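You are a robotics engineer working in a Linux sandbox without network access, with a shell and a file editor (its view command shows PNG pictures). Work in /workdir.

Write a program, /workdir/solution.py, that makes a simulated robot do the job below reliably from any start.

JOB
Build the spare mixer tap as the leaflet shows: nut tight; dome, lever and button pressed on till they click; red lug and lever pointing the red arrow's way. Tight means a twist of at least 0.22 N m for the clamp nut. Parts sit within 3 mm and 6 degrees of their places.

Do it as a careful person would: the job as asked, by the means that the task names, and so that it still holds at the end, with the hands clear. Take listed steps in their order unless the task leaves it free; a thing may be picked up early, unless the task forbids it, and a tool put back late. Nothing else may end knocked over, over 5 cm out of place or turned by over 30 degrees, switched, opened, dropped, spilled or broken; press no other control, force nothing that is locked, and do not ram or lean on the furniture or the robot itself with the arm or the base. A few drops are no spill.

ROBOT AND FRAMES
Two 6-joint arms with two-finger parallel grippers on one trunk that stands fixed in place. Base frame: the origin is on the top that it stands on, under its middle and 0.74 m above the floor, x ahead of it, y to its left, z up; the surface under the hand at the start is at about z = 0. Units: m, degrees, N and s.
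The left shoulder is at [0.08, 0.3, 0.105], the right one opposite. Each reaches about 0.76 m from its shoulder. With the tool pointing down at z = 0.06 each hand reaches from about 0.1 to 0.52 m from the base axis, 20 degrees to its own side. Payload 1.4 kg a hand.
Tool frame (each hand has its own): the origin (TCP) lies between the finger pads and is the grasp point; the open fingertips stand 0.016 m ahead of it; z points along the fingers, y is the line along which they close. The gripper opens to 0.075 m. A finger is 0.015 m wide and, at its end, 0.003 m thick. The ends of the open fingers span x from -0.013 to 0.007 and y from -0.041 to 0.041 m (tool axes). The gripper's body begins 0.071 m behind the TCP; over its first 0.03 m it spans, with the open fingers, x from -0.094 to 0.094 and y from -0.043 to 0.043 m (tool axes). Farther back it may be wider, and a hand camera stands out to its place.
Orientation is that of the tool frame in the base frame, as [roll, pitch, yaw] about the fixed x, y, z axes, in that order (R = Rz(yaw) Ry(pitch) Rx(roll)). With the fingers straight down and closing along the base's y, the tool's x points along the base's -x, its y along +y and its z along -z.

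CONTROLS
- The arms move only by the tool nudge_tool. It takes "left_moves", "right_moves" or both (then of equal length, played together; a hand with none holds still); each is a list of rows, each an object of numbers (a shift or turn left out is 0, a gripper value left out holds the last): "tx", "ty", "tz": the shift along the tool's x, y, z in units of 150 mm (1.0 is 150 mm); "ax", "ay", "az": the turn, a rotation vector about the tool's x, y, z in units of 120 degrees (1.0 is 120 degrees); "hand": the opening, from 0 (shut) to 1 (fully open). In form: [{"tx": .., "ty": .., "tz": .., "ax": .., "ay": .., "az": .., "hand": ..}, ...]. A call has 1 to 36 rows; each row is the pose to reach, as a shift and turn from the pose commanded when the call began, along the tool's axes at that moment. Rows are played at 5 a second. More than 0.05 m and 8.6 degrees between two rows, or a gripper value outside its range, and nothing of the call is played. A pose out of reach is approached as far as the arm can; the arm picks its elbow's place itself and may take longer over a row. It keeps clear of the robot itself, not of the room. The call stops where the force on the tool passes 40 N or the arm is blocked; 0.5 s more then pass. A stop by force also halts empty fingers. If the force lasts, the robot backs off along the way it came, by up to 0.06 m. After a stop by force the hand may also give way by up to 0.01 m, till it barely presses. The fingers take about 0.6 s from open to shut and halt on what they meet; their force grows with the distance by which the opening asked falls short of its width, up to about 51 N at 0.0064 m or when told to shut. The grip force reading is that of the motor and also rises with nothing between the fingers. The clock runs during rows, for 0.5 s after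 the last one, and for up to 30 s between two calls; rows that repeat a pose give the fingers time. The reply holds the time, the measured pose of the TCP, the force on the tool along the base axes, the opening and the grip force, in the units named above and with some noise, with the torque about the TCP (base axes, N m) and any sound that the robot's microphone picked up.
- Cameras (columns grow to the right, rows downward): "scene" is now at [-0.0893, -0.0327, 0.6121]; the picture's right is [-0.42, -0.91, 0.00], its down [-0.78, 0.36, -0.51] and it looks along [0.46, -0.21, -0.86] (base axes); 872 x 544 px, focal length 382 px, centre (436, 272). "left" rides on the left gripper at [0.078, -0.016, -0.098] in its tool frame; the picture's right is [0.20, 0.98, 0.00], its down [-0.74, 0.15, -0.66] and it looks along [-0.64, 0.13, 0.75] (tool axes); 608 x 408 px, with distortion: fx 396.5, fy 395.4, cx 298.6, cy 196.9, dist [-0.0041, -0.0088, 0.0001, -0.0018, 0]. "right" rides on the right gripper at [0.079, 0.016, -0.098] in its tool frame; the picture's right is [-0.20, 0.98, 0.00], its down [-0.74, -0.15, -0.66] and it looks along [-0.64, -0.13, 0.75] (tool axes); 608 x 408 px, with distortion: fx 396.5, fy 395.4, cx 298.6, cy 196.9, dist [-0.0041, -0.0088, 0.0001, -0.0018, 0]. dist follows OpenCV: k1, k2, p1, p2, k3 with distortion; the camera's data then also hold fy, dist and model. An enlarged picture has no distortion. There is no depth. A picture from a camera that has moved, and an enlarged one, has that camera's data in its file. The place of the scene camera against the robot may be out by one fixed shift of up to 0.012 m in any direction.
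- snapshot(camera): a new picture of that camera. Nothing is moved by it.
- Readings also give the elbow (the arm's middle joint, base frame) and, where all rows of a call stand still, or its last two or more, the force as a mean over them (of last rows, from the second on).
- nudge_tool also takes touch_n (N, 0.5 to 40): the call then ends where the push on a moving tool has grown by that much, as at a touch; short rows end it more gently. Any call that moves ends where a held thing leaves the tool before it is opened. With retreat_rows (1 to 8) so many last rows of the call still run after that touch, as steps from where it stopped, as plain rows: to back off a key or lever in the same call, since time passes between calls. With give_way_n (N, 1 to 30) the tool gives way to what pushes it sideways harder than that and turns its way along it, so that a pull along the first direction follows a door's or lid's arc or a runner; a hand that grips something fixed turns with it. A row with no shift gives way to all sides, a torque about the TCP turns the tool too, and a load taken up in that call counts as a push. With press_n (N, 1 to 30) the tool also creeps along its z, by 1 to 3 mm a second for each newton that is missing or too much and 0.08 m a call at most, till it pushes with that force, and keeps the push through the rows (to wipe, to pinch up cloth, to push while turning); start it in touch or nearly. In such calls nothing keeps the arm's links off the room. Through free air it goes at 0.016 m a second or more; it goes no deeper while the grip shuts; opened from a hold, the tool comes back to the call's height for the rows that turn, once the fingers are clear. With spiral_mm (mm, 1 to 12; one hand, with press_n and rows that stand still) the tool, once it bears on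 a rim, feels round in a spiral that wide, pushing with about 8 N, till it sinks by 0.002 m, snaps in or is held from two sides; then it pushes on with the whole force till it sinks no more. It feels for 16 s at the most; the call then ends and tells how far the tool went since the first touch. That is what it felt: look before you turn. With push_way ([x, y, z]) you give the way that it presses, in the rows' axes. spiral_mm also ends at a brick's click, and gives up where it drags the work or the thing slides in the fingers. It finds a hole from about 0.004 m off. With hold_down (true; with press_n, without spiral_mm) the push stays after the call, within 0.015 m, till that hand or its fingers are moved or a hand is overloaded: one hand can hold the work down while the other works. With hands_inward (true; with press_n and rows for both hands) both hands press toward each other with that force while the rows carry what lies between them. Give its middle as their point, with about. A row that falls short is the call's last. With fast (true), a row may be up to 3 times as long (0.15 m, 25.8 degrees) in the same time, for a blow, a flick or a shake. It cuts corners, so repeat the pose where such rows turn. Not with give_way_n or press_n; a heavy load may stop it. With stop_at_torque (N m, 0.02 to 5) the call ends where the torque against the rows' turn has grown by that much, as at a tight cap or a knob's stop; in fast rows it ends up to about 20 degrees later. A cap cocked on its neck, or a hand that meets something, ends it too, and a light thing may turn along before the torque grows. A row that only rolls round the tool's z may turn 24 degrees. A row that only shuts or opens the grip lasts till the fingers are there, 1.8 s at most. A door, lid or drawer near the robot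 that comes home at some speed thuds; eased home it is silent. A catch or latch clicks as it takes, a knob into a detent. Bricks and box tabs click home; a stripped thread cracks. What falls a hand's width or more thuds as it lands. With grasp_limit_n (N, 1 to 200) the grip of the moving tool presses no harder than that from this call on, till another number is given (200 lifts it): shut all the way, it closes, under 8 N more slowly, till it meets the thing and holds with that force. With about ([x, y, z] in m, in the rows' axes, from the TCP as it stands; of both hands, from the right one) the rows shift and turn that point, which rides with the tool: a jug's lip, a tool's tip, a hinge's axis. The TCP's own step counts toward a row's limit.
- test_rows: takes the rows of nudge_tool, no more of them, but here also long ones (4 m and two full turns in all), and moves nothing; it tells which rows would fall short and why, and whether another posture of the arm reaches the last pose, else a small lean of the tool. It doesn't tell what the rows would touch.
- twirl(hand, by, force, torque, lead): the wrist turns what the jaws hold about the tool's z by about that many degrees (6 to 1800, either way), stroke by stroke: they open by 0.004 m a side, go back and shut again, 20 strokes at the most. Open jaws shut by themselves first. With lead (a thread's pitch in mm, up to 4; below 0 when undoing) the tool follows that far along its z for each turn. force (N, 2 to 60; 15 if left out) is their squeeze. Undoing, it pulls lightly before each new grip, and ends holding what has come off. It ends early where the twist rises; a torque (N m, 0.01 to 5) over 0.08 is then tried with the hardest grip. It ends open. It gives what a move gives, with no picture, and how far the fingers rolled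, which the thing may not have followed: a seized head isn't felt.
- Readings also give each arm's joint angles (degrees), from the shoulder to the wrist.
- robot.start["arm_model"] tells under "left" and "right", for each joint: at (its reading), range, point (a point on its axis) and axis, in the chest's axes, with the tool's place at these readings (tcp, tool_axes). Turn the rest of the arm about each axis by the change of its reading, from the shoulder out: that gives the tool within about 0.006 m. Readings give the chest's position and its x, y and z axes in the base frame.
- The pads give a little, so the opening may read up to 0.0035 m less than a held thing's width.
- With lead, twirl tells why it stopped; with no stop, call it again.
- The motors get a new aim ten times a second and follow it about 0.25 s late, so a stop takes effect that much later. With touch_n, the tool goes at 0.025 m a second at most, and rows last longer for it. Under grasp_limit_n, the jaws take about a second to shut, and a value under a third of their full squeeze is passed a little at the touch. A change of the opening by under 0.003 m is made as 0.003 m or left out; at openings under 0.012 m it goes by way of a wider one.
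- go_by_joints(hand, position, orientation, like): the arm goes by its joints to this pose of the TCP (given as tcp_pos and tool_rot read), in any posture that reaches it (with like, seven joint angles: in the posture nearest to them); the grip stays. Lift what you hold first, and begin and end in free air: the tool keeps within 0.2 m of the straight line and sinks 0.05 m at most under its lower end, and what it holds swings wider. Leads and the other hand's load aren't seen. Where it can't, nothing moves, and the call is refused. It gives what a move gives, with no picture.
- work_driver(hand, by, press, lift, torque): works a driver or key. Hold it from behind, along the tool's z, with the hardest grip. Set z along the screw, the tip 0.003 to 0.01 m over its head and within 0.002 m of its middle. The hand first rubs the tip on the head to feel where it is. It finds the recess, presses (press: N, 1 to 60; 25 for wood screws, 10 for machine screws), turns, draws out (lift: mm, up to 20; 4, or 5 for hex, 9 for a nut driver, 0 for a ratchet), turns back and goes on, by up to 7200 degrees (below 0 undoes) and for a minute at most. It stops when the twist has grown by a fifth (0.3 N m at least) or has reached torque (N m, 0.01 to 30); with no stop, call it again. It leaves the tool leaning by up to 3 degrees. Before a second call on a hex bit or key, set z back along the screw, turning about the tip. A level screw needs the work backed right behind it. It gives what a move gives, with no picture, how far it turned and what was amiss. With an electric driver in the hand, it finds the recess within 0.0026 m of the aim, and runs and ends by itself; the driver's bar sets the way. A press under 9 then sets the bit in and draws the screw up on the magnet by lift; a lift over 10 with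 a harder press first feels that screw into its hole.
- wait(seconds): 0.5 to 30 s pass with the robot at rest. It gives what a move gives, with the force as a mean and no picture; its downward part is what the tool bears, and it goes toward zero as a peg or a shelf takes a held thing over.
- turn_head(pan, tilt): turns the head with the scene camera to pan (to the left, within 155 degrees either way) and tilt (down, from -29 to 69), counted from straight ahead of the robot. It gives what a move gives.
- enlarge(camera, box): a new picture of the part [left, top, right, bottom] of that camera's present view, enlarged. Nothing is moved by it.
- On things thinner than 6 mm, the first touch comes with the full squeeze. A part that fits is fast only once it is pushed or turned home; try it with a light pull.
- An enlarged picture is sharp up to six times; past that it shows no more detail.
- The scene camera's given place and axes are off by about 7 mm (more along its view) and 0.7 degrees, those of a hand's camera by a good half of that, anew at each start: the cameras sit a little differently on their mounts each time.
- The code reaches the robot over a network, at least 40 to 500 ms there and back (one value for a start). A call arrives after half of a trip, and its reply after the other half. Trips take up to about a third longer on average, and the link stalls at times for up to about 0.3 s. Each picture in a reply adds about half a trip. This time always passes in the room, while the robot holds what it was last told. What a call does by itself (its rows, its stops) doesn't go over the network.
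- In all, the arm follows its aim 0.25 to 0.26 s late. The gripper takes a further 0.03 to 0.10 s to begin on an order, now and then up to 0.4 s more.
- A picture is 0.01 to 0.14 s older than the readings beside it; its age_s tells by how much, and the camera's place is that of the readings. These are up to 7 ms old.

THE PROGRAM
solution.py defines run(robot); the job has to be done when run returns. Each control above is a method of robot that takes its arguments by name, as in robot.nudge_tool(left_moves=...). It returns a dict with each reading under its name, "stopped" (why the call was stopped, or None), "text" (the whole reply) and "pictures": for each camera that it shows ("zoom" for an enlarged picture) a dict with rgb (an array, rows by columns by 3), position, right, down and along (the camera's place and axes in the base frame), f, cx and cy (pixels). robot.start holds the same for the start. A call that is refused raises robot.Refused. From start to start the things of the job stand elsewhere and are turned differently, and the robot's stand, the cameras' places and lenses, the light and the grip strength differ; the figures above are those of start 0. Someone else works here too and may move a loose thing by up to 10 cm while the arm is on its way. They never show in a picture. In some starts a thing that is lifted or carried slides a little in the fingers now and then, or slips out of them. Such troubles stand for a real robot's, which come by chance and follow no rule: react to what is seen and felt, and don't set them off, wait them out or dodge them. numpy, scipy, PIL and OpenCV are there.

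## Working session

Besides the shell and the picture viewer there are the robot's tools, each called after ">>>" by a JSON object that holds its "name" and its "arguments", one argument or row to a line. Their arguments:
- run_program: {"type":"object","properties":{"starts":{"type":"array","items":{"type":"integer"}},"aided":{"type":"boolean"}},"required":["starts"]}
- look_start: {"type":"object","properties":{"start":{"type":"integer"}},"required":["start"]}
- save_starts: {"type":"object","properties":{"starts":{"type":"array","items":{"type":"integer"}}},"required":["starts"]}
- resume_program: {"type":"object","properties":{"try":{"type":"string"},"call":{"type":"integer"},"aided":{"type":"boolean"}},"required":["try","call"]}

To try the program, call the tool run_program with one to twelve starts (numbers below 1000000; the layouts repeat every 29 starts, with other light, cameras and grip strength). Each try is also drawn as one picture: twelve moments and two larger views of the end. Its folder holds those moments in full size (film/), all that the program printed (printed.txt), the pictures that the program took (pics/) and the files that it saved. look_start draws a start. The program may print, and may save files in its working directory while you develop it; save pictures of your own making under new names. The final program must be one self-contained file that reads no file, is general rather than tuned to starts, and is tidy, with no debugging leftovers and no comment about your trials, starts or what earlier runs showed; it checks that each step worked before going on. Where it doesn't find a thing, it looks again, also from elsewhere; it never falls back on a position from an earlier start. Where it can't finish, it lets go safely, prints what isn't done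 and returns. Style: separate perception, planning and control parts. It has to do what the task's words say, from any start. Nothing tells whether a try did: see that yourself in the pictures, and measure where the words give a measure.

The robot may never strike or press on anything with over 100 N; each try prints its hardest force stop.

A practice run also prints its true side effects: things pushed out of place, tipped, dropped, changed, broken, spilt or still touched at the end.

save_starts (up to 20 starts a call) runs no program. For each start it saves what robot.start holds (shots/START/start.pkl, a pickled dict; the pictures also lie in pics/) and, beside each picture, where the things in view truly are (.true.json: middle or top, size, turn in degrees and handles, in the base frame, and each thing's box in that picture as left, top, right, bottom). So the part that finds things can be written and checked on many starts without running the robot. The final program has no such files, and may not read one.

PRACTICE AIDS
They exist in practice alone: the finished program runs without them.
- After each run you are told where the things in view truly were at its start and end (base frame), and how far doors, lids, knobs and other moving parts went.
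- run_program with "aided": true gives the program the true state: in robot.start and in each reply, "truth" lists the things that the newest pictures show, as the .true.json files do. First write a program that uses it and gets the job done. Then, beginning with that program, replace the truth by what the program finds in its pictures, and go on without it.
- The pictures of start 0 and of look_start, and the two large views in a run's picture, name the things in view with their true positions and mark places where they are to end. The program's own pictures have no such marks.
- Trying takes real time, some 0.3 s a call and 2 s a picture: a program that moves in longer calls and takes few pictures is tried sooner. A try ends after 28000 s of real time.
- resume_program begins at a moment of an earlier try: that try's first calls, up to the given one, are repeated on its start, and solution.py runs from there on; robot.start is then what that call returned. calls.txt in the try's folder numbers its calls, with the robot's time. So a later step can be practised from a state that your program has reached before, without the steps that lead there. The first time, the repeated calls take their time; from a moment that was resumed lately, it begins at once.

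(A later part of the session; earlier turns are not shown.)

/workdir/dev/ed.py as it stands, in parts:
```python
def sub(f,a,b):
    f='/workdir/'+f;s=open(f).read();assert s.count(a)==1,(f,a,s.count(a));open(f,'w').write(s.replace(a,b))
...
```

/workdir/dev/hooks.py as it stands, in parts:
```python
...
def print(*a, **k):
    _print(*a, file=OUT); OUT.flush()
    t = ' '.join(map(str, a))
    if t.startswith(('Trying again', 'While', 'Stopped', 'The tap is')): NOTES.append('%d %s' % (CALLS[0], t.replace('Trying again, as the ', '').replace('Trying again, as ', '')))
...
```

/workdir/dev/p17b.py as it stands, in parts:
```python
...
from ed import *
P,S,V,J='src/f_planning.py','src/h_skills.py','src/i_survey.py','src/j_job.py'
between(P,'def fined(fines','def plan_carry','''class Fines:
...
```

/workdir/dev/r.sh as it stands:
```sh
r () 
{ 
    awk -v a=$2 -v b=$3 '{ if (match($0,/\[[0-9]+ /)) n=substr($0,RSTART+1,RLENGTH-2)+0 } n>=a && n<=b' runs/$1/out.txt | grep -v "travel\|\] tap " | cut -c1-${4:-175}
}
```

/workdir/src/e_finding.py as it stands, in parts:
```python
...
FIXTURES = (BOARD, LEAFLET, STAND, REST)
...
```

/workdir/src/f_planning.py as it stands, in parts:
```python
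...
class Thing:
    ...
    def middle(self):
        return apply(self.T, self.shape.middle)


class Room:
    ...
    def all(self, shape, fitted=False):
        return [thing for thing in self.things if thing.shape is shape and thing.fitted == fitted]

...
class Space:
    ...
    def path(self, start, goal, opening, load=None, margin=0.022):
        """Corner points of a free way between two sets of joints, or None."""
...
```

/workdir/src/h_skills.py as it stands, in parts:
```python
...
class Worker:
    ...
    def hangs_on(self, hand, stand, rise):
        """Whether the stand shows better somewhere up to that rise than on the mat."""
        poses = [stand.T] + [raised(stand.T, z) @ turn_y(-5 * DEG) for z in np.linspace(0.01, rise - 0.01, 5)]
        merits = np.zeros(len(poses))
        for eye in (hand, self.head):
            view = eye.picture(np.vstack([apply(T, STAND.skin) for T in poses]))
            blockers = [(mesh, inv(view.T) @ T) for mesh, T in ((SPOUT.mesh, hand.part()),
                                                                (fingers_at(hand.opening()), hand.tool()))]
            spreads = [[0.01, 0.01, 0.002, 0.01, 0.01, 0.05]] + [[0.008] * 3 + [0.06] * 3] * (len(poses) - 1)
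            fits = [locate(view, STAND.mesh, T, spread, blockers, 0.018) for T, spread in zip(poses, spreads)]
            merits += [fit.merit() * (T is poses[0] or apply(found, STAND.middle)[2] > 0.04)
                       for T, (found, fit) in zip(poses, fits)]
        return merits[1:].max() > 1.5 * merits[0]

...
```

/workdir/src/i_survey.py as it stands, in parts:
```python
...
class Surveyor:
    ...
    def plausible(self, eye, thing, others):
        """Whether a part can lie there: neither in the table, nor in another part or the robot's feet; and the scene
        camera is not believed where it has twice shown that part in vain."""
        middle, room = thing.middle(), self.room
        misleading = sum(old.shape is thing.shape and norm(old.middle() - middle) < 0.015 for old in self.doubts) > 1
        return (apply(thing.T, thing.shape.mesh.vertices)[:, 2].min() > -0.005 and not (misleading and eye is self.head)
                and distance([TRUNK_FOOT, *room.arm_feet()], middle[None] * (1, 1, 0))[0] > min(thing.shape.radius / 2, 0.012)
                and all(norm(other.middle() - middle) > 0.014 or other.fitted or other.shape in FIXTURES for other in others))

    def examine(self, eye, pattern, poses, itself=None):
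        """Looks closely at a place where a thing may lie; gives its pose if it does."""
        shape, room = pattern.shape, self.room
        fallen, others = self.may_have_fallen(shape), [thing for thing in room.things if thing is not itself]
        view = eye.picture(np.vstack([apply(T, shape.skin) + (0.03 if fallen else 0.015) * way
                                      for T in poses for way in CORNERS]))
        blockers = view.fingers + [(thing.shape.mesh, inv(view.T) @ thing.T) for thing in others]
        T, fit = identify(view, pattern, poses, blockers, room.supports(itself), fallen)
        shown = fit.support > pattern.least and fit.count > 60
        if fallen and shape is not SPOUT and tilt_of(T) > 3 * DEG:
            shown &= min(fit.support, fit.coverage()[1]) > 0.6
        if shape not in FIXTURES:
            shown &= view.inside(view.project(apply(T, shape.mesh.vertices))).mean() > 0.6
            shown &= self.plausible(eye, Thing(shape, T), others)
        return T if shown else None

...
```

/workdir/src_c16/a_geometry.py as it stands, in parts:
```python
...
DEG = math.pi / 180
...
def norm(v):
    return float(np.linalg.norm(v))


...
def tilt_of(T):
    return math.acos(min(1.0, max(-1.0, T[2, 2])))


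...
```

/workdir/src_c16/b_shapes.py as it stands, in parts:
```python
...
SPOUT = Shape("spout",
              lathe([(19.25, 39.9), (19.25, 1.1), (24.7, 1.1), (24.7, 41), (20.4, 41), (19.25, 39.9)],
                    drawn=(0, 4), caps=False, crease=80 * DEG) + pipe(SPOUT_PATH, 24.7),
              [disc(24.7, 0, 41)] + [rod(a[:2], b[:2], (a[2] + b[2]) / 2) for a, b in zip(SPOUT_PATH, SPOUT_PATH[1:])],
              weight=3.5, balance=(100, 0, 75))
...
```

View /tmp/a.png

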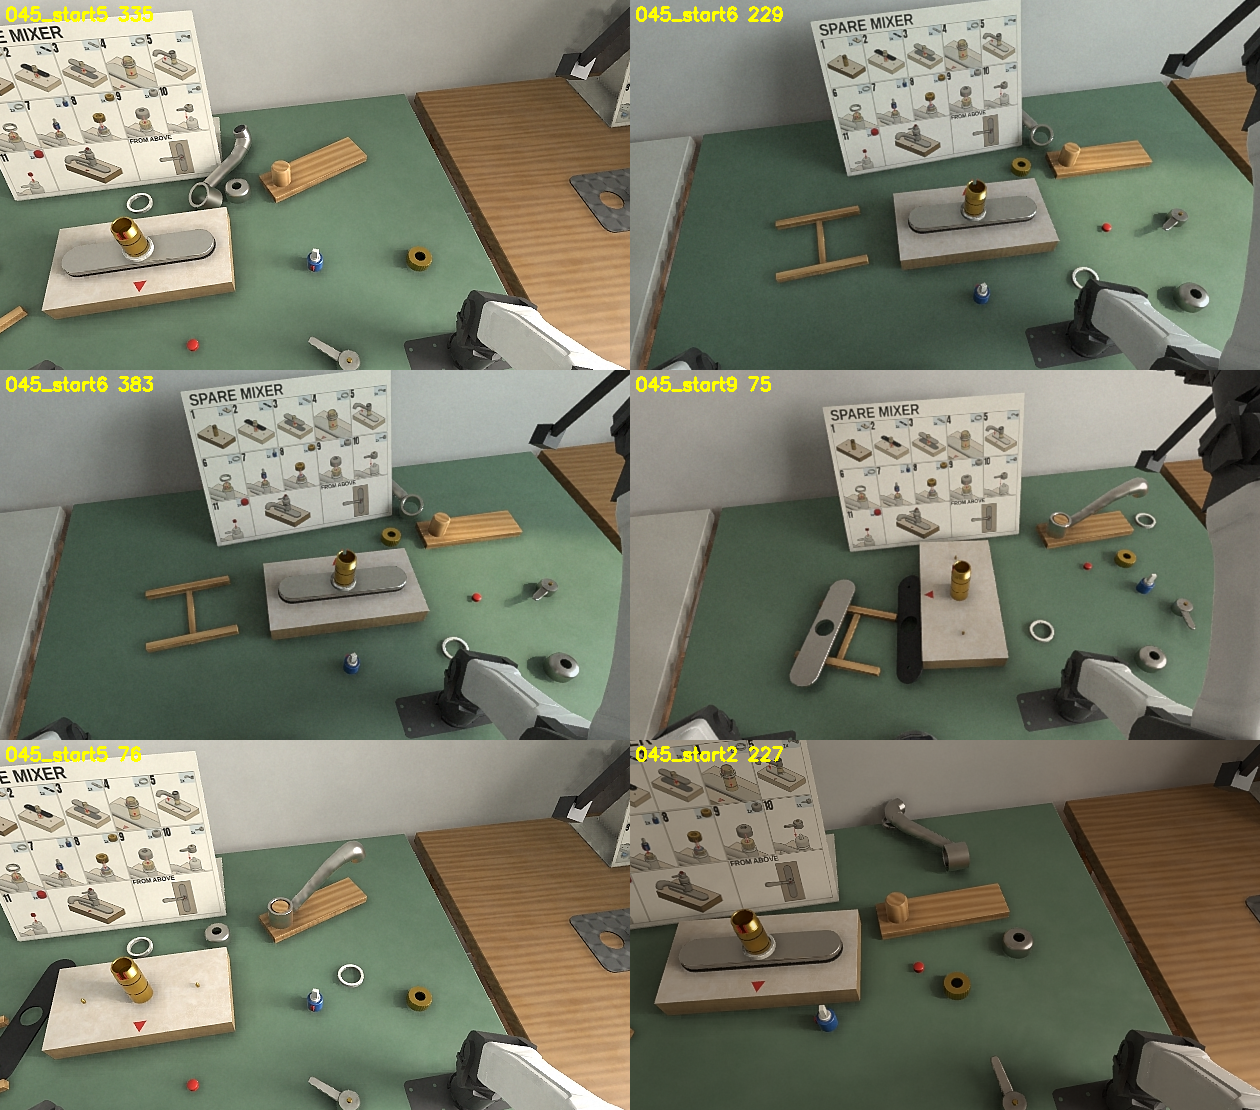

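```bash
cd /workdir; . dev/r.sh; r 045_start9 60 135 200 | head -70
```

```text
[61 87s] front gasket 0.96 154 [263.48  62.85  12.41] 68 0 [-0.31  0.41 -1.69  0.1   0.05  0.09]
   [63 90s] settled miss [ 0.02  0.53  1.08  0.07 -0.05  0.06] F [ 0.9  1.  -0.7] M [0.02 0.03 0.  ] op 71.5 0.1
   [64 91s] settled miss [-0.2   0.53 -0.52  0.15  0.13 -0.04] F [-0.5  0.3  0.5] M [ 0.    0.01 -0.03] op 71.5 0.0
   [65 93s] fingers miss [-0.9   0.45 -1.65  0.23  0.1  -0.08] F [0.1 1.2 0.8] M [-0.02  0.03 -0.04] op 55.4 16.1
   [68 99s] fingers miss [ 0.3  -0.15  1.78 -0.28 -0.32  0.19] F [ 0.1  1.1 -0.3] M [-0.02  0.01 -0.03] op 74.6 0.2
Trying again, as DROP gask.
   [71 100s] fingers miss [-0.2  0.2 -0.   0.   0.   0. ] F [-0.2  0.1 -0.4] M [-0.02 -0.01 -0.03] op 74.6 0.0
[76 109s] front board 0.97 212 [ 323.06 -133.44    0.33] 83 0 [-0.13  0.08  0.33 -0.03  0.05 -0.02]
   forget gasket [ 323.59 -133.66  147.94]
[78 109s] ontap gasket 0.13 52 [ 0.06 -0.03 65.04  0.18 -0.07  0.89]
[79 109s] front gasket 0.52 137 [275.49 -24.67  21.38] 82 0 [-3.51 -2.67  7.38 -0.05 -0.38 -0.16]
[79 109s] IDENT gasket 0.65 220 [283.31 -23.14  18.69] t27
[81 109s] front gasket 0.70 240 [286.35 -22.53   6.58] 81 25 [  3.05   0.62 -12.11   1.25   0.87   0.19]
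[81 109s] IDENT gasket 0.70 240 [280.7  -22.37  16.08] t25
== survey [81 109s] lack [] 337 17
== [82 109s] gasket [280.7  -22.37  16.08] left inf  None
Trying again, as the gasket cannot be taken where it lies.
[84 109s] front board 0.94 350 [ 323.19 -133.45    0.09] 83 0 [-0.    0.07  0.09  0.04 -0.01 -0.01]
   forget gasket [280.7  -22.37  16.08]
[86 109s] ontap gasket 0.13 51 [ 0.06 -0.03 65.03  0.17 -0.06  0.83]
[87 109s] front gasket 0.16 34 [354.15 -49.25   2.31] 70 0 [ 0.15 -6.25  2.31  0.   -0.02  2.7 ]
[87 109s] IDENT gasket 1.00 95 [308.72 -77.9   40.71] t0
[89 109s] front gasket 0.31 127 [303.58 -78.57  44.67] 83 0 [-5.14 -0.67  3.96  0.03 -0.21 -0.03]
[89 109s] IDENT gasket 0.67 186 [279.7  -73.94  94.37] t31
   forget gasket [308.72 -77.9   40.71]
[90 109s] front gasket 0.48 125 [280.27 -23.47  15.79] 81 0 [-1.73 -1.47  1.79 -0.05 -0.03 -1.17]
[90 109s] IDENT gasket 0.76 253 [282.67 -22.83  12.27] t24
== survey [90 109s] lack [] 340 20
== [91 109s] gasket [282.67 -22.83  12.27] left inf  None
Trying again, as the gasket cannot be taken where it lies.
[93 109s] front board 0.95 348 [ 323.18 -133.44    0.11] 83 0 [-0.02  0.08  0.11  0.04 -0.01 -0.01]
   forget gasket [282.67 -22.83  12.27]
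[95 109s] ontap gasket 0.14 54 [ 0.13  0.02 67.19  0.95 -0.01  0.45]
[96 109s] front gasket 0.30 111 [285.69 -17.57   1.08] 85 0 [-17.31  -4.57   1.08  -0.09   0.03  -4.63]
[96 109s] IDENT gasket 0.77 257 [283.1  -22.72  10.8 ] t23
[97 109s] front gasket 0.15 62 [  78.64 -320.34   -7.46] 13 0 [-11.36   1.66  -7.46   0.24  -0.04  -2.24]
[97 109s] IDENT gasket 0.25 104 [  60.46 -305.63    8.19] t4
[98 109s] front gasket 0.44 184 [377.95 -31.11  11.03] 83 0 [ 8.95 -3.11 -2.97  0.16  0.07  0.05]
[98 109s] IDENT gasket 0.44 184 [377.21 -31.09  12.03] t0
[99 109s] front gasket 0.17 70 [92.14  7.6   0.42] 98 0 [ 2.14 14.6   0.42  0.02 -0.09  0.17]
[99 109s] IDENT gasket 0.20 76 [ 56.07 -20.69   0.14] t0
[100 109s] front gasket 0.79 264 [280.3  -22.68  16.12] 83 24 [-2.37  0.15  3.85  0.21 -0.09 -0.04]
[100 109s] IDENT gasket 0.79 264 [282.97 -22.75  11.62] t24
[102 109s] front gasket 0.56 145 [276.07 -24.63  20.35] 82 0 [ 0.07 -2.63  6.35 -0.11 -0.47 -0.17]
[102 109s] IDENT gasket 0.81 270 [281.96 -22.35  12.73] t24
[103 109s] front gasket 0.18 69 [134.16  -4.58  16.93] 84 0 [-3.84 -3.58  2.93 -0.01 -0.19  1.5 ]
[103 109s] IDENT gasket 0.22 75 [94.85 -4.57  0.09] t0
[104 109s] front gasket 0.35 94 [201.12 -72.6   16.1 ] 173 0 [-5.88  0.4   2.1   0.03  0.24  0.05]
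[104 109s] IDENT gasket 0.41 122 [ 183.43 -104.63   42.5 ] t3
[105 109s] front gasket 0.22 55 [427.28 -41.95  13.05] 84 0 [ 1.28  1.05 -0.95 -0.06  0.05  1.25]
[105 109s] IDENT gasket 0.93 86 [363.43 -85.09  40.9 ] t0
== survey [105 109s] lack [] 332 37
== [106 109s] gasket [363.43 -85.09  40.9 ] left 5.1  [435. 225.   0.]
[108 154s] front gasket 0.34 66 [359.24 -87.    41.43] 83 0 [-4.2  -1.91  0.53  0.02  0.02  0.  ]
   [111 158s] settled miss [ 2.02 -1.21  4.25 -0.74 -0.37  0.  ] F [-0.4  0.8  2. ] M [-0.09 -0.03  0.01] op 74.6 0.1
   [113 164s] fingers miss [ 2.29 -4.49  6.67 -1.16 -0.71 -0.35] F [ 0.7 -0.7  5.2] M [-0.02  0.03  0.02] op 0.0 0.9
   [115 167s] fingers miss [ 0.2   1.87  1.17  0.57  0.01 -0.07] F [-1.3  1.5 -0.4] M [ 0.02 -0.02 -0.02] op 71.5 0.0
Trying again, as the fingers did not close on the part.
   [118 170s] fingers miss [ 0.81 -0.58 -1.08 -0.14 -0.28  0.16] F [ 1.  -0.3  0.2] M [-0.01  0.02 -0.01] op 74.6 0.5
[123 179s] front board 0.94 348 [ 323.18 -133.45    0.11] 83 0 [-0.01  0.07  0.11  0.04 -0.01 -0.01]
== survey [124 179s] lack [] 332 39
== [125 179s] gasket [359.52 -84.87  35.1 ] right 5.3  [ 330. -370.    0.]
[127 184s] front gasket 0.62 29 [357.4  -85.71  34.69] 82 2 [-2.12 -0.84 -0.42  0.01  0.03  0.14]
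   [130 188s] settled miss [-2.47 -1.03  4.58 -0.21 -0.05  0.33] F [-3.9  0.2  8.1] M [-0.34  0.09 -0.1 ] op 72.0 0.5
   [132 195s] fingers miss [-0.22 -8.04  6.39 -1.23  0.03 -0.15] F [-2.  -1.9  9.6] M [-0.13  0.04  0.01] op 0.5 0.6
   [134 197s] fingers miss [ 2.75 -0.18  2.08  0.34 -0.24  0.04] F [-0.4 -0.9  0.3] M [-0.01 -0.02 -0.03] op 71.8 0.2
Trying again, as the fingers did not close on the part.
```

```bash
cd /workdir; cat src/g_control.py
```

```text
# ======================================================================================
# CONTROL: the robot's calls, and moving one hand along joint paths
# ======================================================================================

ROW_KEYS = ("tx", "ty", "tz", "ax", "ay", "az")
ROW_UNITS = np.array([0.15] * 3 + [120 * DEG] * 3)
ROW_SHIFT, ROW_TURN, ROWS_PER_CALL = 0.04, 7.2 * DEG, 24
FRICTION_LAG = np.array([0.15, 0.24, 0.22, 0.22, 0.22, 0.22]) * DEG


class Trouble(Exception):
    """A step did not work out."""


class Stopped(Trouble):
    """The robot ended a move early."""


class Missing(Trouble):
    """A thing is not where it was."""


class Awkward(Trouble):
    """A part lies badly in the fingers."""


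class Rig:
    """The robot, with its newest readings and the number of clicks heard."""

    def __init__(self, robot):
        self.robot, self.readings, self.clicks, self.hands = robot, dict(robot.start), 0, []
        self.lenses = {name: View(picture) for name, picture in robot.start["pictures"].items()}

    def call(self, name, **arguments):
        try:
            reply = getattr(self.robot, name)(**arguments)
        except self.robot.Refused as refusal:
            raise Trouble(f"{name} was refused: {refusal}")
        self.readings.update(reply)
        heard = reply["text"].partition("heard:")[2].partition("\n")[0]
        self.clicks += "snap" in heard or "click" in heard
        return reply

    def picture(self, camera, around=None):
        """A new view, enlarged round some points in the camera's frame if they are given."""
        if around is None:
            return View(self.call("snapshot", camera=camera)["pictures"][camera])
        lens = self.lenses[camera]
        size = np.array([lens.width, lens.height], float)
        uv = np.clip(lens.pixels(around.reshape(-1, 3)), 0, size)
        half = size / 2 * np.clip((np.ptp(uv, axis=0) / size).max(), 1 / 6, 1)
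        middle = np.clip((uv.min(0) + uv.max(0)) / 2, half, size - half)
        box_ = [int(round(v)) for v in (*(middle - half), *(middle + half))]
        return View(self.call("enlarge", camera=camera, box=box_)["pictures"]["zoom"])


class Head:
    """The scene camera; errors tell how it truly sits against its told pose, at each pan and tilt."""

    def __init__(self, rig):
        self.rig, self.errors, self.angles = rig, {}, None
        self.told = rig.lenses["scene"].told

    def camera(self):
        return self.told @ self.errors.get(self.angles, next(iter(self.errors.values()), np.eye(4)))

    def turn(self, pan, tilt):
        """Turns to these degrees, and gives the whole view."""
        if self.angles != (pan, tilt):
            self.rig.call("turn_head", pan=pan, tilt=tilt)
            self.angles = pan, tilt
        return self.picture()

    def picture(self, around=None):
        """A new view, enlarged round some points in the base frame."""
        view = self.rig.picture("scene", None if around is None else apply(inv(self.camera()), around))
        self.told = view.told
        view.T = self.camera()
        return view


class Hand:
    """Moves one arm. Joints are as the robot reads them; poses are true ones, by the arm's model.
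    load is the thing in the fingers, held its pose in the tool's frame and width the opening when it was taken."""

    def __init__(self, rig, side):
        self.rig, self.side = rig, side
        self.arm = ArmModel(side, inv(self.read_pose()) @ rig.lenses[side].told)
        self.load = self.held = self.width = None
        self.resume()
        rig.hands.append(self)

    def resume(self):
        """Takes the measured pose as the commanded one, as the robot does after a stop."""
        self.aim, self.goal, self.trim, self.push = self.read_pose(), self.q(), np.zeros(6), np.zeros(6)
        self.doubt = 2 * self.scatter()

    def scatter(self):
        """Covariance of the pose at which friction lets the tool come to rest."""
        J = jacobian(self.goal, np.zeros(3)) * FRICTION_LAG[:, None]
        return J.T @ J + np.diag([0.4 * MM] * 3 + [0.001] * 3) ** 2

    def check_aim(self):
        """The commanded pose is known only as a sum of rows; each miss in free air corrects it a little."""
        base, scatter = ARM_BASES[self.side], self.scatter()
        gain = self.doubt @ np.linalg.inv(self.doubt + scatter)
        miss = untwist(forward(self.q())[0] @ inv(forward(self.goal)[0]))
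        self.aim = base @ twist(gain @ miss) @ inv(base) @ self.aim
        self.doubt += 0.04 * scatter - gain @ self.doubt

    def reading(self, name):
        return np.array(self.rig.readings[f"{self.side}_{name}"], float)

    def read_pose(self):
        return pose(self.reading("tcp_pos"),
                    Rotation.from_euler("xyz", self.reading("tool_rot"), degrees=True).as_matrix())

    def q(self):
        return inverse(inv(ARM_BASES[self.side]) @ self.read_pose(), stretch=True)

    def tool(self):
        return self.arm.tool(self.q())

    def camera(self):
        return self.tool() @ self.arm.mount

    def part(self):
        return self.tool() @ self.held

    def landing(self, T, level):
        """The pose T of the held part, or as much above it as the fingertips would reach below a level."""
        return raised(T, dip(T @ inv(self.held), level))

    def parked(self):
        return np.abs(self.goal - PARKED[self.side]).max() < 3 * DEG

    def opening(self):
        return float(self.reading("opening"))

    def picture(self, around=None):
        """A new view from the hand's camera, enlarged round some points in the base frame."""
        view = self.rig.picture(self.side, None if around is None else apply(inv(self.camera()), around))
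        view.T, view.fingers = self.camera(), [(fingers_at(self.opening()), inv(self.arm.mount))]
        return view

    def nudge(self, poses, opening=None, **options):
        """One call through commanded poses."""
        rows = [dict(zip(ROW_KEYS, map(float, untwist(inv(self.aim) @ T) / ROW_UNITS))) for T in poses]
        if opening is not None:
            for row in rows:
                row["hand"] = float(np.clip(opening / FULL_OPENING, 0, 1))
        reply = self.rig.call("nudge_tool", **{f"{self.side}_moves": rows}, **options)
        self.aim, why = poses[-1], reply["stopped"] or ("out of reach" in reply["text"] and "out of reach")
        if why:
            for hand in self.rig.hands:
                hand.resume()
        if self.load is not None and self.opening() < self.width - min(0.004, self.width / 2):
            thing, self.load = self.load, None
            thing.T, thing.lost = self.part(), True
            raise Missing(f"the {thing.shape.name} slipped out of the fingers")
        if why:
            raise Stopped(f"the {self.side} arm was stopped: {why}")

    def command(self, q, push):
        """Joints to ask for so that the soft arm stands at q, bears its load and exerts the push
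        (force and torque at the tool's origin, along the base's axes)."""
        if self.load is not None:
            lift = self.load.shape.weight * UP
            lever = self.arm.tool(q)[:3, :3] @ apply(self.held, self.load.shape.balance)
            push = push + np.r_[lift, np.cross(lever, lift)]
        return q + self.trim + strain(q + self.arm.zeros, push)

    def follow(self, path, push=0.0, pace=1.0, hold=0, opening=None, rows=None, **options):
        """Glides through a dense path of joints while the push changes evenly to the one given."""
        if np.isnan(path).any():
            raise Trouble("a pose is out of reach")
        pushes = np.linspace(self.push, push + np.zeros(6), len(path) + 1)[1:]
        commands = []
        for q, step, wrench in zip(path, np.diff(path, axis=0, prepend=self.goal[None]), pushes):
            self.trim += (FRICTION_LAG * np.sign(step) - self.trim) * (1 - np.exp(-np.abs(step) / (0.5 * DEG)))
            commands.append(self.command(q, wrench))
        commands = np.clip(commands, np.minimum(JOINT_LOW, path), np.maximum(JOINT_HIGH, path))
        T = np.concatenate([[inv(ARM_BASES[self.side]) @ self.aim], forward(commands)[0]])
        commands = np.vstack([inverse(T[0], stretch=True), commands])
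        turn = Rotation.from_matrix(T[1:, :3, :3] @ T[:-1, :3, :3].transpose(0, 2, 1)).magnitude()
        effort = np.maximum(np.linalg.norm(np.diff(T[:, :3, 3], axis=0), axis=1) / ROW_SHIFT, turn / ROW_TURN) / pace
        effort = np.r_[0, np.cumsum(effort + 1e-9)]
        count = math.ceil(effort[-1] + 1.6) if effort[-1] > 0.4 else 1
        speeds = np.minimum(1, np.minimum(0.5 * (np.arange(count) + 1), 0.3 * (count - np.arange(count))))
        speeds = speeds if rows is None else np.ones(rows)
        marks = np.r_[np.cumsum(speeds) / speeds.sum(), np.ones(hold)] * effort[-1]
        poses = ARM_BASES[self.side] @ forward(np.array([np.interp(marks, effort, c) for c in commands.T]).T)[0]
        self.goal, self.push = path[-1], pushes[-1]
        for chunk in np.array_split(poses, math.ceil(len(poses) / ROWS_PER_CALL)):
            self.nudge(chunk, opening, **options)

    def overstretched(self):
        return (self.reading("joint angles")[3] - 90) * DEG < STRAIGHT_ELBOW

    def unlock_elbow(self):
        """An elbow that is bent the wrong way comes back through the stretch as the straight arm swings down."""
        bend, swing = np.array([0, -0.5, 1, -0.5, 0, 0]), np.array([0, -1, 0, 0, 0, 0])
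        straight = self.q() + (STRAIGHT_ELBOW - self.q()[2]) * bend
        self.follow(joined(straight + np.array([0 * swing, 18 * swing, 3 * swing, 3 * swing + 20 * bend]) * DEG), pace=0.8)

    def through(self, corners, pace=1.0, opening=None):
        """Moves the joints in straight lines from corner to corner, in free air; gently out of a stretch, where
        the elbow might bend the wrong way."""
        path = joined(corners)
        bent = np.argmax(path[:, 2] > -50 * DEG)
        if bent and path[0, 2] < -58 * DEG and not self.overstretched():
            self.follow(path[:bent + 1], pace=0.4, opening=opening)
            path = path[bent:]
        if self.overstretched():
            self.unlock_elbow()
            raise Stopped(f"the {self.side} elbow was bent the wrong way")
        self.follow(path, pace=pace, hold=1, opening=opening)
        self.check_aim()

    def line(self, *targets, **options):
        """Moves the tool along straight lines through true poses."""
        stops = [self.arm.tool(self.goal), *targets]
        poses = [moved(A, share * offset(A, B)) for A, B in zip(stops, targets) for share in np.linspace(0, 1, 12)]
        self.follow(self.arm.joints(np.array(poses)), **options)

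    def miss(self, point=np.zeros(3)):
        """How far a point of the tool, and the tool's axes, are from where they should be."""
        return offset(self.tool() @ pose(point), self.arm.tool(self.goal) @ pose(point))

    def settle(self, within, upright, point=FINGERTIP, tries=3):
        """Closes in on the goal in free air till a point of the tool is within a distance of it, level and upright."""
        for _ in range(tries):
            miss = self.miss(point)
            if max(norm(miss[:2]), 0.04 * norm(miss[3:])) < within and abs(miss[2]) < upright:
                break
            miss[2] *= abs(miss[2]) > upright / 2
            wanted = moved(self.tool() @ pose(point), miss) @ pose(-point)
            self.trim = np.clip(self.trim + np.nan_to_num(self.arm.joints(wanted) - self.q()), -1.5 * DEG, 1.5 * DEG)
            self.follow(self.goal[None], self.push, hold=1)

    def pressing(self, force, point, torque=(0, 0, 0)):
        """The push with which the hand exerts a force at a point, and a torque."""
        return np.r_[force, np.cross(point - self.arm.tool(self.goal)[:3, 3], force) + torque]

    def fingers(self, opening, squeeze=None):
        """Opens or shuts the grip where it is."""
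        options = {} if squeeze is None else {"grasp_limit_n": squeeze}
        self.nudge([self.aim], opening, **options)
        return self.opening()
```

```bash
cd /workdir; . dev/r.sh; r 045_start5 76 130 190 | grep -v "front\|IDENT" | head -60; r 045_start2 505 565 170 | grep -v "front\|IDENT" | head -70
```

```text
   forget gasket [314.96 212.73 147.22]
[79 106s] ontap gasket 0.14 51 [  0.02  -0.02  65.29   0.28   0.59 179.52]
== survey [82 106s] lack [] 467 49
== [83 106s] gasket [328.87 422.43  -0.2 ] left 3.5  None
   [88 118s] settled miss [ 8.98  5.65  8.91  1.85 -2.53 -0.12] F [-2.8 -1.7 11.4] M [ 0.45 -0.21  0.07] op 72.0 0.0
   [90 124s] fingers miss [ 6.51 -4.81  3.84 -1.27 -1.52 -0.64] F [ 0.6 -0.5  4.3] M [-0.06 -0.04  0.  ] op 0.0 39.4
   [92 126s] fingers miss [-0.53 -0.85 -2.36 -0.38  0.34 -0.17] F [-0.4  0.   1. ] M [ 0.03 -0.01  0.  ] op 72.5 0.1
Trying again, as the fingers did not close on the part.
== survey [99 132s] lack [] 453 61
== [100 132s] gasket [339.28 428.25   8.49] left 5.5  [120.  50.   0.]
   [104 142s] settled miss [ 0.06 -0.08 -2.06 -0.16  0.08  0.01] F [1.3 0.1 0. ] M [-0.04  0.05  0.  ] op 72.5 0.0
   [105 143s] settled miss [-0.64  0.26 -0.98 -0.22  0.12 -0.2 ] F [ 0.  -0.4  0.2] M [-0.02  0.03 -0.01] op 72.5 0.1
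   [106 147s] fingers miss [-1.64  1.11 -3.34 -0.15  0.3   0.02] F [0.6 0.3 0.3] M [-0.02  0.03  0.03] op 0.0 39.7
   [108 149s] fingers miss [-1.41  0.19 -1.9   0.13  0.27 -0.08] F [ 0.1 -0.3  0. ] M [ 0.   -0.03  0.  ] op 72.0 0.1
Trying again, as the fingers did not close on the part.
== survey [115 156s] lack [] 454 58
== [116 156s] gasket [342.84 439.05  13.69] left 4.4  None
   [122 169s] settled miss [ 1.71  1.07  2.7   0.22 -0.61  0.04] F [-2.3 -0.6  5.4] M [ 0.18 -0.01  0.09] op 71.8 0.0
   [125 172s] settled miss [ 3.8   1.8   4.78  0.72 -1.42 -0.28] F [-2.6 -0.3  9.2] M [ 0.3  -0.09  0.1 ] op 71.8 0.1
  [126 172.8] stopped in row 1 (left hand): the force on the tool passed its limit at 40 N (the readings are from after the stop); the commanded pose is now the measured one stops so far: 1,
Trying again, as the left arm was stopped: stopped in row 1 (left hand): the force on the tool passed its limit at 40 N (the readings are from after the stop); the commanded pose is now the 
  [127 173.6] None stops so far: 1, the hardest at 40 N
  [128 174.6] None stops so far: 1, the hardest at 40 N
   [128 175s] fingers miss [ 0.01 -0.21 -0.2  -0.   -0.   -0.  ] F [ 0.4  0.1 -0.4] M [0.01 0.   0.03] op 74.7 0.0
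  [129 176.4] None stops so far: 1, the hardest at 40 N
  [130 179.8] None stops so far: 1, the hardest at 40 N
[508 1006s] ontap bearing ring 0.35 89 [   0.24   -0.29  103.86   -0.09    1.03 -174.55]
== survey [514 1006s] lack [] 458 31
[515 1006s] ontap bearing ring 0.32 80 [   0.22   -0.23  103.87   -0.13    1.13 -174.55]
== spout yaw 0.0
[516 1006s] ontap spout 0.81 208 [ 0.08  0.06 64.7  -0.09  1.53 -2.04]
== [517 1006s] bearing ring [393.12 187.28  56.1 ] left 0.0  None
Trying again, as the bearing ring is not where it was.
   forget bearing ring [393.12 187.28  56.1 ]
[525 1028s] ontap bearing ring 0.33 85 [   0.08   -0.01  104.14   -0.79    1.02 -174.55]
== survey [529 1028s] lack [] 458 30
[530 1028s] ontap bearing ring 0.30 86 [   0.09   -0.09  111.83   -0.12    0.44 -172.25]
== spout yaw 0.0
[531 1028s] ontap spout 0.84 214 [ 0.09  0.06 64.74 -0.1   1.55 -2.05]
== [532 1028s] bearing ring [393.3  187.2   55.82] left 0.0  None
   [535 1043s] settled miss [-0.49  0.3   0.9   0.05  0.19  0.01] F [-0.9 -0.1  0.8] M [0.06 0.03 0.  ] op 63.8 0.0
   [536 1045s] settled miss [-0.4   0.98  0.31  0.14  0.22  0.02] F [ 0.2 -0.6  0.7] M [0.03 0.06 0.01] op 63.8 0.1
   [537 1047s] fingers miss [-0.61  1.26 -1.24  0.16  0.45 -0.15] F [-1.2  1.1  1.6] M [-0.02 -0.03  0.01] op 49.7 19.3
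[540 1052s]   tapfit 0.28 66 [ 1.14  0.41  0.26 -0.06 -0.27  0.03]
[540 1052s] held 0.12 47 [ 6.97  0.25  3.58 -0.43 12.    0.36]
[540 1052s]   tapfit 0.21 55 [ 1.08  0.41  0.3  -0.03 -0.26  0.05]
[541 1052s]   tapfit 0.38 109 [ 3.5   0.22 -1.45  0.08  0.04  0.05]
[541 1052s] held 0.25 103 [15.46  0.32  2.27 -0.68  2.93  0.5 ]
[541 1052s]   tapfit 0.28 86 [ 3.31  0.19 -1.3   0.02  0.03 -0.  ]
Trying again, as the bearing ring and the tap do not show together.
== survey [546 1061s] lack [] 460 30
  [547 1068.9] stopped in row 17 (left hand): the held thing left the tool; the commanded pose is now the measured one heard: thud | stopped in row 17 (left hand): the he
Trying again, as the bearing ring slipped out of the fingers.
   [549 1071s] fingers miss [ 0.69  0.18  0.98 -0.13 -0.07 -0.03] F [-0.4 -0.2 -0.3] M [ 0.   -0.02  0.01] op 16.1 0.0
   forget bearing ring [417.5  208.5  166.95]
[555 1077s] ontap bearing ring 0.26 74 [  0.05  -0.02 111.65   0.01  -0.87 153.73]
== survey [562 1077s] lack [] 463 34
== spout yaw 0.0
[563 1077s] ontap spout 0.24 63 [  0.03  -0.04  63.94   0.58  -0.6  -10.26]
Trying again, as the spout does not show on the tap.
```

```bash
cd /workdir; . dev/r.sh; r 045_start5 76 200 150 | grep  "front gasket\|IDENT\|Trying\|==" | head -60; cat src/e_finding.py | sed -n 1,331p | grep -n "^def \|^class \|    def "
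```

```text
[80 106s] front gasket 0.94 287 [328.28 421.8    0.7 ] 70 0 [-4.72 -3.2   0.7   0.1   0.01  2.12]
[80 106s] IDENT gasket 0.94 287 [328.61 422.16   0.2 ] t0
[82 106s] front gasket 0.95 289 [328.21 421.72   0.8 ] 70 0 [-0.41 -0.44  0.6   0.07  0.03  0.02]
[82 106s] IDENT gasket 0.95 289 [328.87 422.43  -0.2 ] t0
== survey [82 106s] lack [] 467 49
== [83 106s] gasket [328.87 422.43  -0.2 ] left 3.5  None
[85 114s] front gasket 0.98 172 [328.59 424.99   0.91] 70 0 [-0.28  2.56  1.1   0.18  0.11  0.02]
Trying again, as the fingers did not close on the part.
[99 132s] front gasket 0.91 328 [344.11 433.42   1.49] 67 0 [15.51  8.43  0.58 -0.09  0.11 -2.38]
[99 132s] IDENT gasket 0.91 328 [339.28 428.25   8.49] t0
== survey [99 132s] lack [] 453 61
== [100 132s] gasket [339.28 428.25   8.49] left 5.5  [120.  50.   0.]
[102 139s] front gasket 0.59 99 [340.83 434.93   8.47] 67 0 [ 1.55  6.69 -0.01  0.02  0.04 -0.27]
Trying again, as the fingers did not close on the part.
[115 156s] front gasket 0.97 389 [351.62 448.59   1.19] 69 0 [10.79 13.66 -7.28  0.07  0.15  1.91]
[115 156s] IDENT gasket 0.97 389 [342.84 439.05  13.69] t0
== survey [115 156s] lack [] 454 58
== [116 156s] gasket [342.84 439.05  13.69] left 4.4  None
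[119 165s] front gasket 0.65 106 [350.29 450.42   8.52] 69 0 [ 7.45 11.37 -5.18 -0.02 -0.04  0.15]
Trying again, as the left arm was stopped: stopped in row 1 (left hand): the force on the tool passed its limit at 40 N (the readings are from after t
[136 183s] front gasket 0.90 371 [354.69 446.11   0.92] 70 0 [ 4.4  -4.31 -7.59  0.09  0.13  0.97]
[136 183s] IDENT gasket 0.90 371 [355.4  446.87  -0.08] t0
== survey [137 183s] lack [] 458 63
== [138 183s] gasket [355.4  446.87  -0.08] left 6.9  [120.  50.   0.]
[140 190s] front gasket 1.00 160 [355.85 449.36   1.32] 70 0 [0.45 2.49 1.4  0.08 0.06 0.13]
[157 216s] front gasket 0.97 405 [117.45  53.05   0.88] 30 0 [-2.32  3.73 -0.57  0.19  0.28  0.04]
[157 216s] IDENT gasket 0.97 405 [117.77  53.14  -0.12] t0
== survey [157 216s] lack [] 467 64
== [157 216s] gasket [117.77  53.14  -0.12] right 1.7  None
[159 224s] front gasket 0.99 158 [115.4   53.24   0.53] 30 0 [-2.37  0.1   0.65 -0.18  0.09  0.14]
== [195 272s] deck plate [233.16 573.95  13.93] left 1.5  None
15:def lattice(xs, ys, z):
19:def circle(radius, z, count=10):
24:def rim(x0, x1, half_width, z):
30:class Pattern:
36:    def __init__(self, shape, forms, period=1, fronts=1, mark=None, count=1, least=0.5, ups=()):
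46:    def nearest(self, T, expected):
51:def form(on, around, attitude=np.eye(4)):
55:def plate_forms(paint, top):
61:def spout_form(height, roll, pitch):
104:def likeness(form_, T, sample):
110:def tints(rgb, blur):
116:def redness(view, mesh, T, points):
124:class Chart:
127:    def __init__(self, view):
147:    def cover(self, outlines, nearest=0.015):
159:    def hide(self, mesh, T):
163:    def hide_robot(self, solids):
171:    def keep_changes(self, before):
178:    def hide_beyond(self, borders):
181:    def shows(self, points, paint=None):
191:    def unknown(paint):
195:    def image(self, paint):
200:    def layer(self, paint, height):
208:    def match(self, pattern, T):
212:        def sample(paint, point):
218:    def mat_points(self):
225:    def search(self, pattern):
230:        def layer(paint, level):
233:        def sample(paint, point):
237:        def centred(T):
258:def best_front(view, pattern, poses, spread, blockers, reach):
269:def shake(view, shape, T, fit, blockers, reach):
283:def grounded(shape, T, eye, supports):
296:def best_lie(view, pattern, poses, blockers, reach):
308:def identify(view, pattern, poses, blockers, supports, fallen):
327:def mat_borders(points):
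```

```bash
cd /workdir; sed -n 25,103p src/e_finding.py; sed -n 255,331p src/e_finding.py; grep -n "045\|gasket" runs/045_start5/out.txt | head -0; python - <<'E'
import re
t=open('runs/045_start5/printed.txt').read()
print(t[-100:])
E
```

```text
    """Points along the four sides of a rectangle."""
    along, across = np.linspace(x0, x1, 6)[1:-1], np.linspace(-half_width, half_width, 6)[1:-1]
    return np.vstack([lattice(along, (-half_width, half_width), z), lattice((x0, x1), across, z)])


class Pattern:
    """How a thing is told from the mat. Each form is an attitude in which it may lie, with the paints at groups of
    points (millimetres) on it and round it; period is the yaw in degrees over which they differ. Its edges, or a
    red mark, then have to tell between as many yaws as it has fronts; least is the share of them that must show.
    After a fall it may also lie with one of its ups on top: directions in its frame as (tilt, heading) in degrees."""

    def __init__(self, shape, forms, period=1, fronts=1, mark=None, count=1, least=0.5, ups=()):
        self.shape, self.forms, self.count, self.least = shape, forms, count, least
        self.lies = [turn_z(yaw * DEG) @ turn_y(-tilt * DEG) @ turn_z(-heading * DEG) for tilt, heading in ((0, 0), *ups)
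                     for yaw in range(0, 360 if tilt % 180 else period, 30 if shape.radius < 0.04 else 15)]
        self.round, pitch = period == fronts == 1, 7.5 if shape.radius > 0.1 else 15
        self.yaws = np.arange(0, period, pitch) * DEG
        self.turns = np.array([0, -0.4, 0.4] if period > 1 else [0]) * pitch * DEG
        self.fronts = [pose(shape.middle) @ turn_z(k * 2 * math.pi / fronts) @ pose(-shape.middle) for k in range(fronts)]
        self.mark = None if mark is None else np.array(mark, float) * MM

    def nearest(self, T, expected):
        """The pose T, for a round thing turned about its axis to suit another pose."""
        return T @ turn_z(yaw_of(inv(T) @ expected)) if self.round else T


def form(on, around, attitude=np.eye(4)):
    return attitude, *([(paint, np.array(points, float) * MM) for paint, points in groups] for groups in (on, around))


def plate_forms(paint, top):
    return [form([(paint, lattice((-17, 17), (-108, -75, -42, 42, 75, 108), top))],
                 [("not grey", lattice((-40, 40), (-90, -30, 30, 90), top)),
                  ("not grey", lattice((-10, 10), (-138, 138), top))], shift(z=height * MM)) for height in (14, 0)]


def spout_form(height, roll, pitch):
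    attitude = shift(z=height * MM) @ turn_x(roll * DEG) @ turn_y(pitch * DEG)
    path, level = np.array(SPOUT_PATH), attitude[:2, :3]
    x, z = (np.interp(np.arange(0.8, 8, 0.6) ** 1.6 / 8 ** 0.6, np.arange(len(path)), c) for c in path.T[:2])
    along = np.c_[x, 0 * x, z]
    ahead = unit(level @ (along[5] - along[0])) @ level
    aside = np.cross(attitude[2, :3], ahead)
    hub = [(0, 0, 21) + 46 * (ahead * math.cos(a) + aside * math.sin(a)) for a in np.arange(90, 271, 45) * DEG]
    return form([("grey", along), ("grey", np.vstack([circle(22, z, 6) for z in (10, 34)]))],
                [("not grey", np.vstack([along[:8] + 30 * aside, along[:8] - 30 * aside])),
                 ("not grey", np.vstack([hub, along[-3] + 42 * ahead]))], attitude)


BOARD_PATTERN = Pattern(BOARD, [form([("light", lattice((-66, -35, 35, 66), (-135, -70, 70, 135), DECK)),
                                      ("brass", [(0, 0, z) for z in (50, 62, 80, 90)])],
                                     [("not grey", rim(-94, 94, 164, DECK))])], 180, fronts=2, mark=[(60, 0, DECK + 0.3)])
PATTERNS = [
    Pattern(LEAFLET, [form([("grey", lattice((-88 + 0.58 * z,), (-195, -100, 0, 100, 195), z + 8)) for z in (3, 45)],
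                           [("mat", lattice((-110,), (-190, -100, 0, 100, 190), 0)),
                            *(("mat", lattice((-90, -70, -50), (side * 228,), 12)) for side in (-1, 1))])], 360),
    Pattern(STAND, [form([("wood", lattice((-26, 30, 80, 130, 184), (-26, 0, 26), 14))],
                         [("not wood", rim(-48, 206, 50, 14))])], 180, fronts=2),
    Pattern(REST, [form([("wood", points) for points in shown], [("not wood", lattice((-100, -12, 12, 100), (-88, 88), 12))])
                   for shown in ((lattice((-80, -10, 0, 10, 80), (-62, 62), 12), lattice((0,), (-40, -20, 0, 20, 40), 5)),
                                 (lattice((-80, -60, -40, 40, 60, 80), (-62, 62), 12),))], 180, least=0.27),
    Pattern(PLATE, plate_forms("light", 11), 180),
    Pattern(GASKET, plate_forms("dark", 4), 180),
    Pattern(SPOUT, [spout_form(*lie) for lie in ((14, 0, 0), (18, 0, 17), (12.3, 0, 30), (20, 45, 30), (20, -45, 30),
                                                 (25, 92, 30), (25, -92, 30))], 360, ups=((90, 92), (90, -92), (152, 0))),
    Pattern(NUT, [form([("brass", circle(16, 16))], [("not brass", circle(34, 10))])], ups=((90, 0), (180, 0))),
    Pattern(CARTRIDGE, [form([("blue", np.vstack([circle(7, 9, 5), circle(11, 22, 5)]))], [("not blue", circle(30, 12))])],
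            fronts=12, mark=[(15.5, 0, 21.9), (16.9, 0, 16), (15.5, 2.8, 16), (15.5, -2.8, 16)],
            ups=((90, 0), (90, 125), (90, -125))),
    Pattern(BUTTON, [form([("red", circle(4, 8, 5))], [("mat", circle(20, 5))])], ups=((90, 0), (180, 0))),
    Pattern(LEVER, [form([("grey", circle(11, 20, 8)), ("grey", [(x, 0, 12 + 0.3 * x) for x in (28, 38, 48, 58)])],
                         [("not grey", circle(32, 12)[2:9]), ("not grey", lattice((42, 58), (-20, 20), 26))])], 360,
            ups=((90, 101), (90, -101), (115, 95), (115, -95), (156, 78), (156, -78), (175, 0))),
    Pattern(DOME, [form([("grey", np.vstack([circle(17, 24), circle(20, 12)]))], [("not grey", circle(40, 13))])],
            ups=((93, 0), (180, 0))),
    Pattern(RING, [form([("light", circle(21.5, 6, 14))], [("mat", circle(6, 4, 4)), ("mat", circle(34, 4, 14))])], count=2)]
PATTERN_OF = {pattern.shape: pattern for pattern in PATTERNS}


            scores[:, near] = 0


def best_front(view, pattern, poses, spread, blockers, reach):
    """Fits a thing from each of these poses, turned to each of its fronts; gives the best pose and its fit."""
    found, mesh = [], pattern.shape.mesh
    for T in poses:
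        for front in pattern.fronts:
            T_fit, fit = locate(view, mesh, T @ front, spread, blockers, reach, pattern.turns)
            red = 0 if pattern.mark is None else redness(view, mesh, T_fit, pattern.mark)
            found.append((fit.count * fit.support * 1.3 ** red, T_fit, fit))
    return max(found, key=lambda entry: entry[0])[1:]


def shake(view, shape, T, fit, blockers, reach):
    """Tries a poor fit again from other attitudes, as a fallen part may lie askew; gives the best pose and its fit."""
    chance, middle = np.random.default_rng(0), pose(shape.middle)
    mesh, found = shape.mesh.at(inv(middle)), (T, fit)
    for _ in range(20):
        if not 0.2 < found[1].support < 0.68:
            break
        start = moved(found[0] @ middle, np.r_[0, 0, 0, chance.normal(0, 7 * DEG, 3)])
        other, trial = locate(view, mesh, start, [0.015] * 3 + [0.2] * 3, blockers, reach)
        if trial.merit() > 1.05 * found[1].merit():
            found = other @ inv(middle), trial
    return found if found[1].support > max(0.55, fit.support + 0.1) else (T, fit)


def grounded(shape, T, eye, supports):
    """The pose near T, along the line of sight, at which a thing rests on the mat or on one of these solids."""
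    middle = apply(T, shape.middle)
    if tilt_of(T) < 2.5 * DEG:
        T = pose(middle) @ turn_z(yaw_of(T)) @ pose(-shape.middle)
    drops = np.arange(-0.05, 0.03, 0.0005)
    shifts = np.outer(drops, (middle - eye) / (eye - middle)[2])
    supports = [(where, half - (0.003, 0.003, 0), max(0, rounding - 0.003)) for where, half, rounding in supports]
    points = apply(T, np.vstack([skin_of(solid, 0.005) for solid in shape.solids])) + shifts[:, None]
    gaps = np.minimum(points[..., 2], distance(supports, points)).min(1)
    return pose(shifts[np.argmin((drops / 0.007) ** 2 + np.minimum(gaps / 0.0005, 4.5) ** 2)]) @ T


def best_lie(view, pattern, poses, blockers, reach):
    """Fits a part that has tumbled to near one of these poses; gives the best pose and its fit."""
    shape, balance = pattern.shape, pose(pattern.shape.balance)
    mesh, spread = shape.mesh.at(inv(balance)), [reach, reach, 0.008, 0.05, 0.05, 0.2]
    places = {round(T[2, 3] / 0.016): pose(apply(T, shape.balance)) for T in reversed(poses)}.values()
    T, fit = max((locate(view, mesh, place @ lie, spread, blockers, reach) for place in places for lie in pattern.lies),
                 key=lambda found: found[1].merit() * (1.04 if tilt_of(found[0]) < 20 * DEG else 1))
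    if pattern.mark is None:
        return T @ inv(balance), fit
    return best_front(view, pattern, [T @ inv(balance)], [0.002] * 3 + [0.1] * 3, blockers, 0.003)


def identify(view, pattern, poses, blockers, supports, fallen):
    """The best of these poses for a thing after fitting it to the edges of a close view, and the fit. A part that may
    have fallen is tried in all the ways in which it can lie."""
    shape = pattern.shape
    reach, tilt = min(0.02, 0.006 + shape.radius / 12), 0.12 if shape is SPOUT else 0.015
    spread = [reach, reach, 0.008, tilt, tilt, 1e-4 if pattern.round else 0.01 / shape.radius]
    T, fit = best_front(view, pattern, poses, spread, blockers, reach)
    if shape in FIXTURES:
        ray = apply(T, shape.middle) - view.T[:3, 3]
        return pose(T[:3, 3] - ray * T[2, 3] / ray[2]) @ turn_z(yaw_of(T)), fit
    if fallen:
        other, trial = best_lie(view, pattern, poses, blockers, 0.009 + shape.radius / 4)
        if trial.merit() > 1.04 * fit.merit():
            T, fit = other, trial
    if fallen or shape is SPOUT:
        T, fit = shake(view, shape, T, fit, blockers, reach)
    return grounded(shape, T, view.T[:3, 3], supports), fit


def mat_borders(points):
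    """The rectangle round points of the mat, as four (outward x, outward y, minus distance from the origin)."""
    corners = cv2.boxPoints(cv2.minAreaRect(points.astype(np.float32))).astype(float)
    outward = unit((corners + np.roll(corners, 1, axis=0)) / 2 - corners.mean(0))
    return np.c_[outward, -(outward * corners).sum(1)]
 it lies. | 447 spout is not where it was. | spou t148 Dinf | 461 spout cannot be taken where it li
```

```bash
cd /workdir; python - <<'E'
import sys; sys.path.insert(0,'dev')
from ed import *
sub('src/i_survey.py','''                and all(norm(other.middle() - middle) > 0.014 or other.fitted or other.shape in FIXTURES for other in others))''',
'''                and all(norm(other.middle() - middle) > 0.014 for other in others
                        if other.shape is thing.shape or not (other.fitted or other.shape in FIXTURES)))''')
sub('src/i_survey.py','''        if fallen and shape is not SPOUT and tilt_of(T) > 3 * DEG:''','''        if fallen and shape is not SPOUT and (tilt_of(T) > 3 * DEG or T[2, 3] > 0.02):''')
sub('src/h_skills.py','''        return merits[1:].max() > 1.5 * merits[0]''','''        return merits[1:].max() > 1.5 * merits[0] + 20''')
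E
cat src/c_vision.py | sed -n 1,196p | grep -n "def coverage" -A12; grep -n "def seat" -A10 src/f_planning.py; grep -n "def on_tap" -A5 src/f_planning.py
```

```text
118:    def coverage(self):
119-        """Length and share of the first outline that was found, where lines that fall together count once."""
120-        if not self.count:
121-            return 0.0, 0.0
122-        cell = max(4.0, self.traces[0].spacing)
123-        hit, whole = (len(np.unique(uv // cell, axis=0)) for uv in (self.traces[0].uv[self.hits[0]], self.traces[0].uv))
124-        return hit * cell, hit / whole
125-
126-    def merit(self):
127-        return math.prod(self.coverage()) * self.support
128-
129-    def _linearise(self):
130-        things = self.scene(self.x)
129:    def seat(self, thing, height):
130-        """Notes a part as fitted at that height on the tap; the spout hangs a little in its bearing."""
131-        yaw = yaw_of(inv(self.board.T) @ thing.T) if thing.shape is SPOUT else 0.0
132-        thing.T = self.board.T @ shift(z=height) @ turn_z(yaw) @ turn_y(1.1 * DEG * (thing.shape is SPOUT))
133-        thing.fitted = True
134-
135-    def move_board(self, T):
136-        change = T @ inv(self.board.T)
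137-        for thing in self.things:
138-            if thing.fitted:
139-                thing.T = change @ thing.T
141:    def on_tap(self, T):
142-        return norm(T[:2, 3] - self.board.T[:2, 3]) < 0.012 and T[2, 3] > 0.03 and tilt_of(T) < 25 * DEG
143-
144-    def on_peg(self, thing):
145-        return thing.shape is SPOUT and tilt_of(thing.T) < 8 * DEG and not self.on_tap(thing.T)
146-
```

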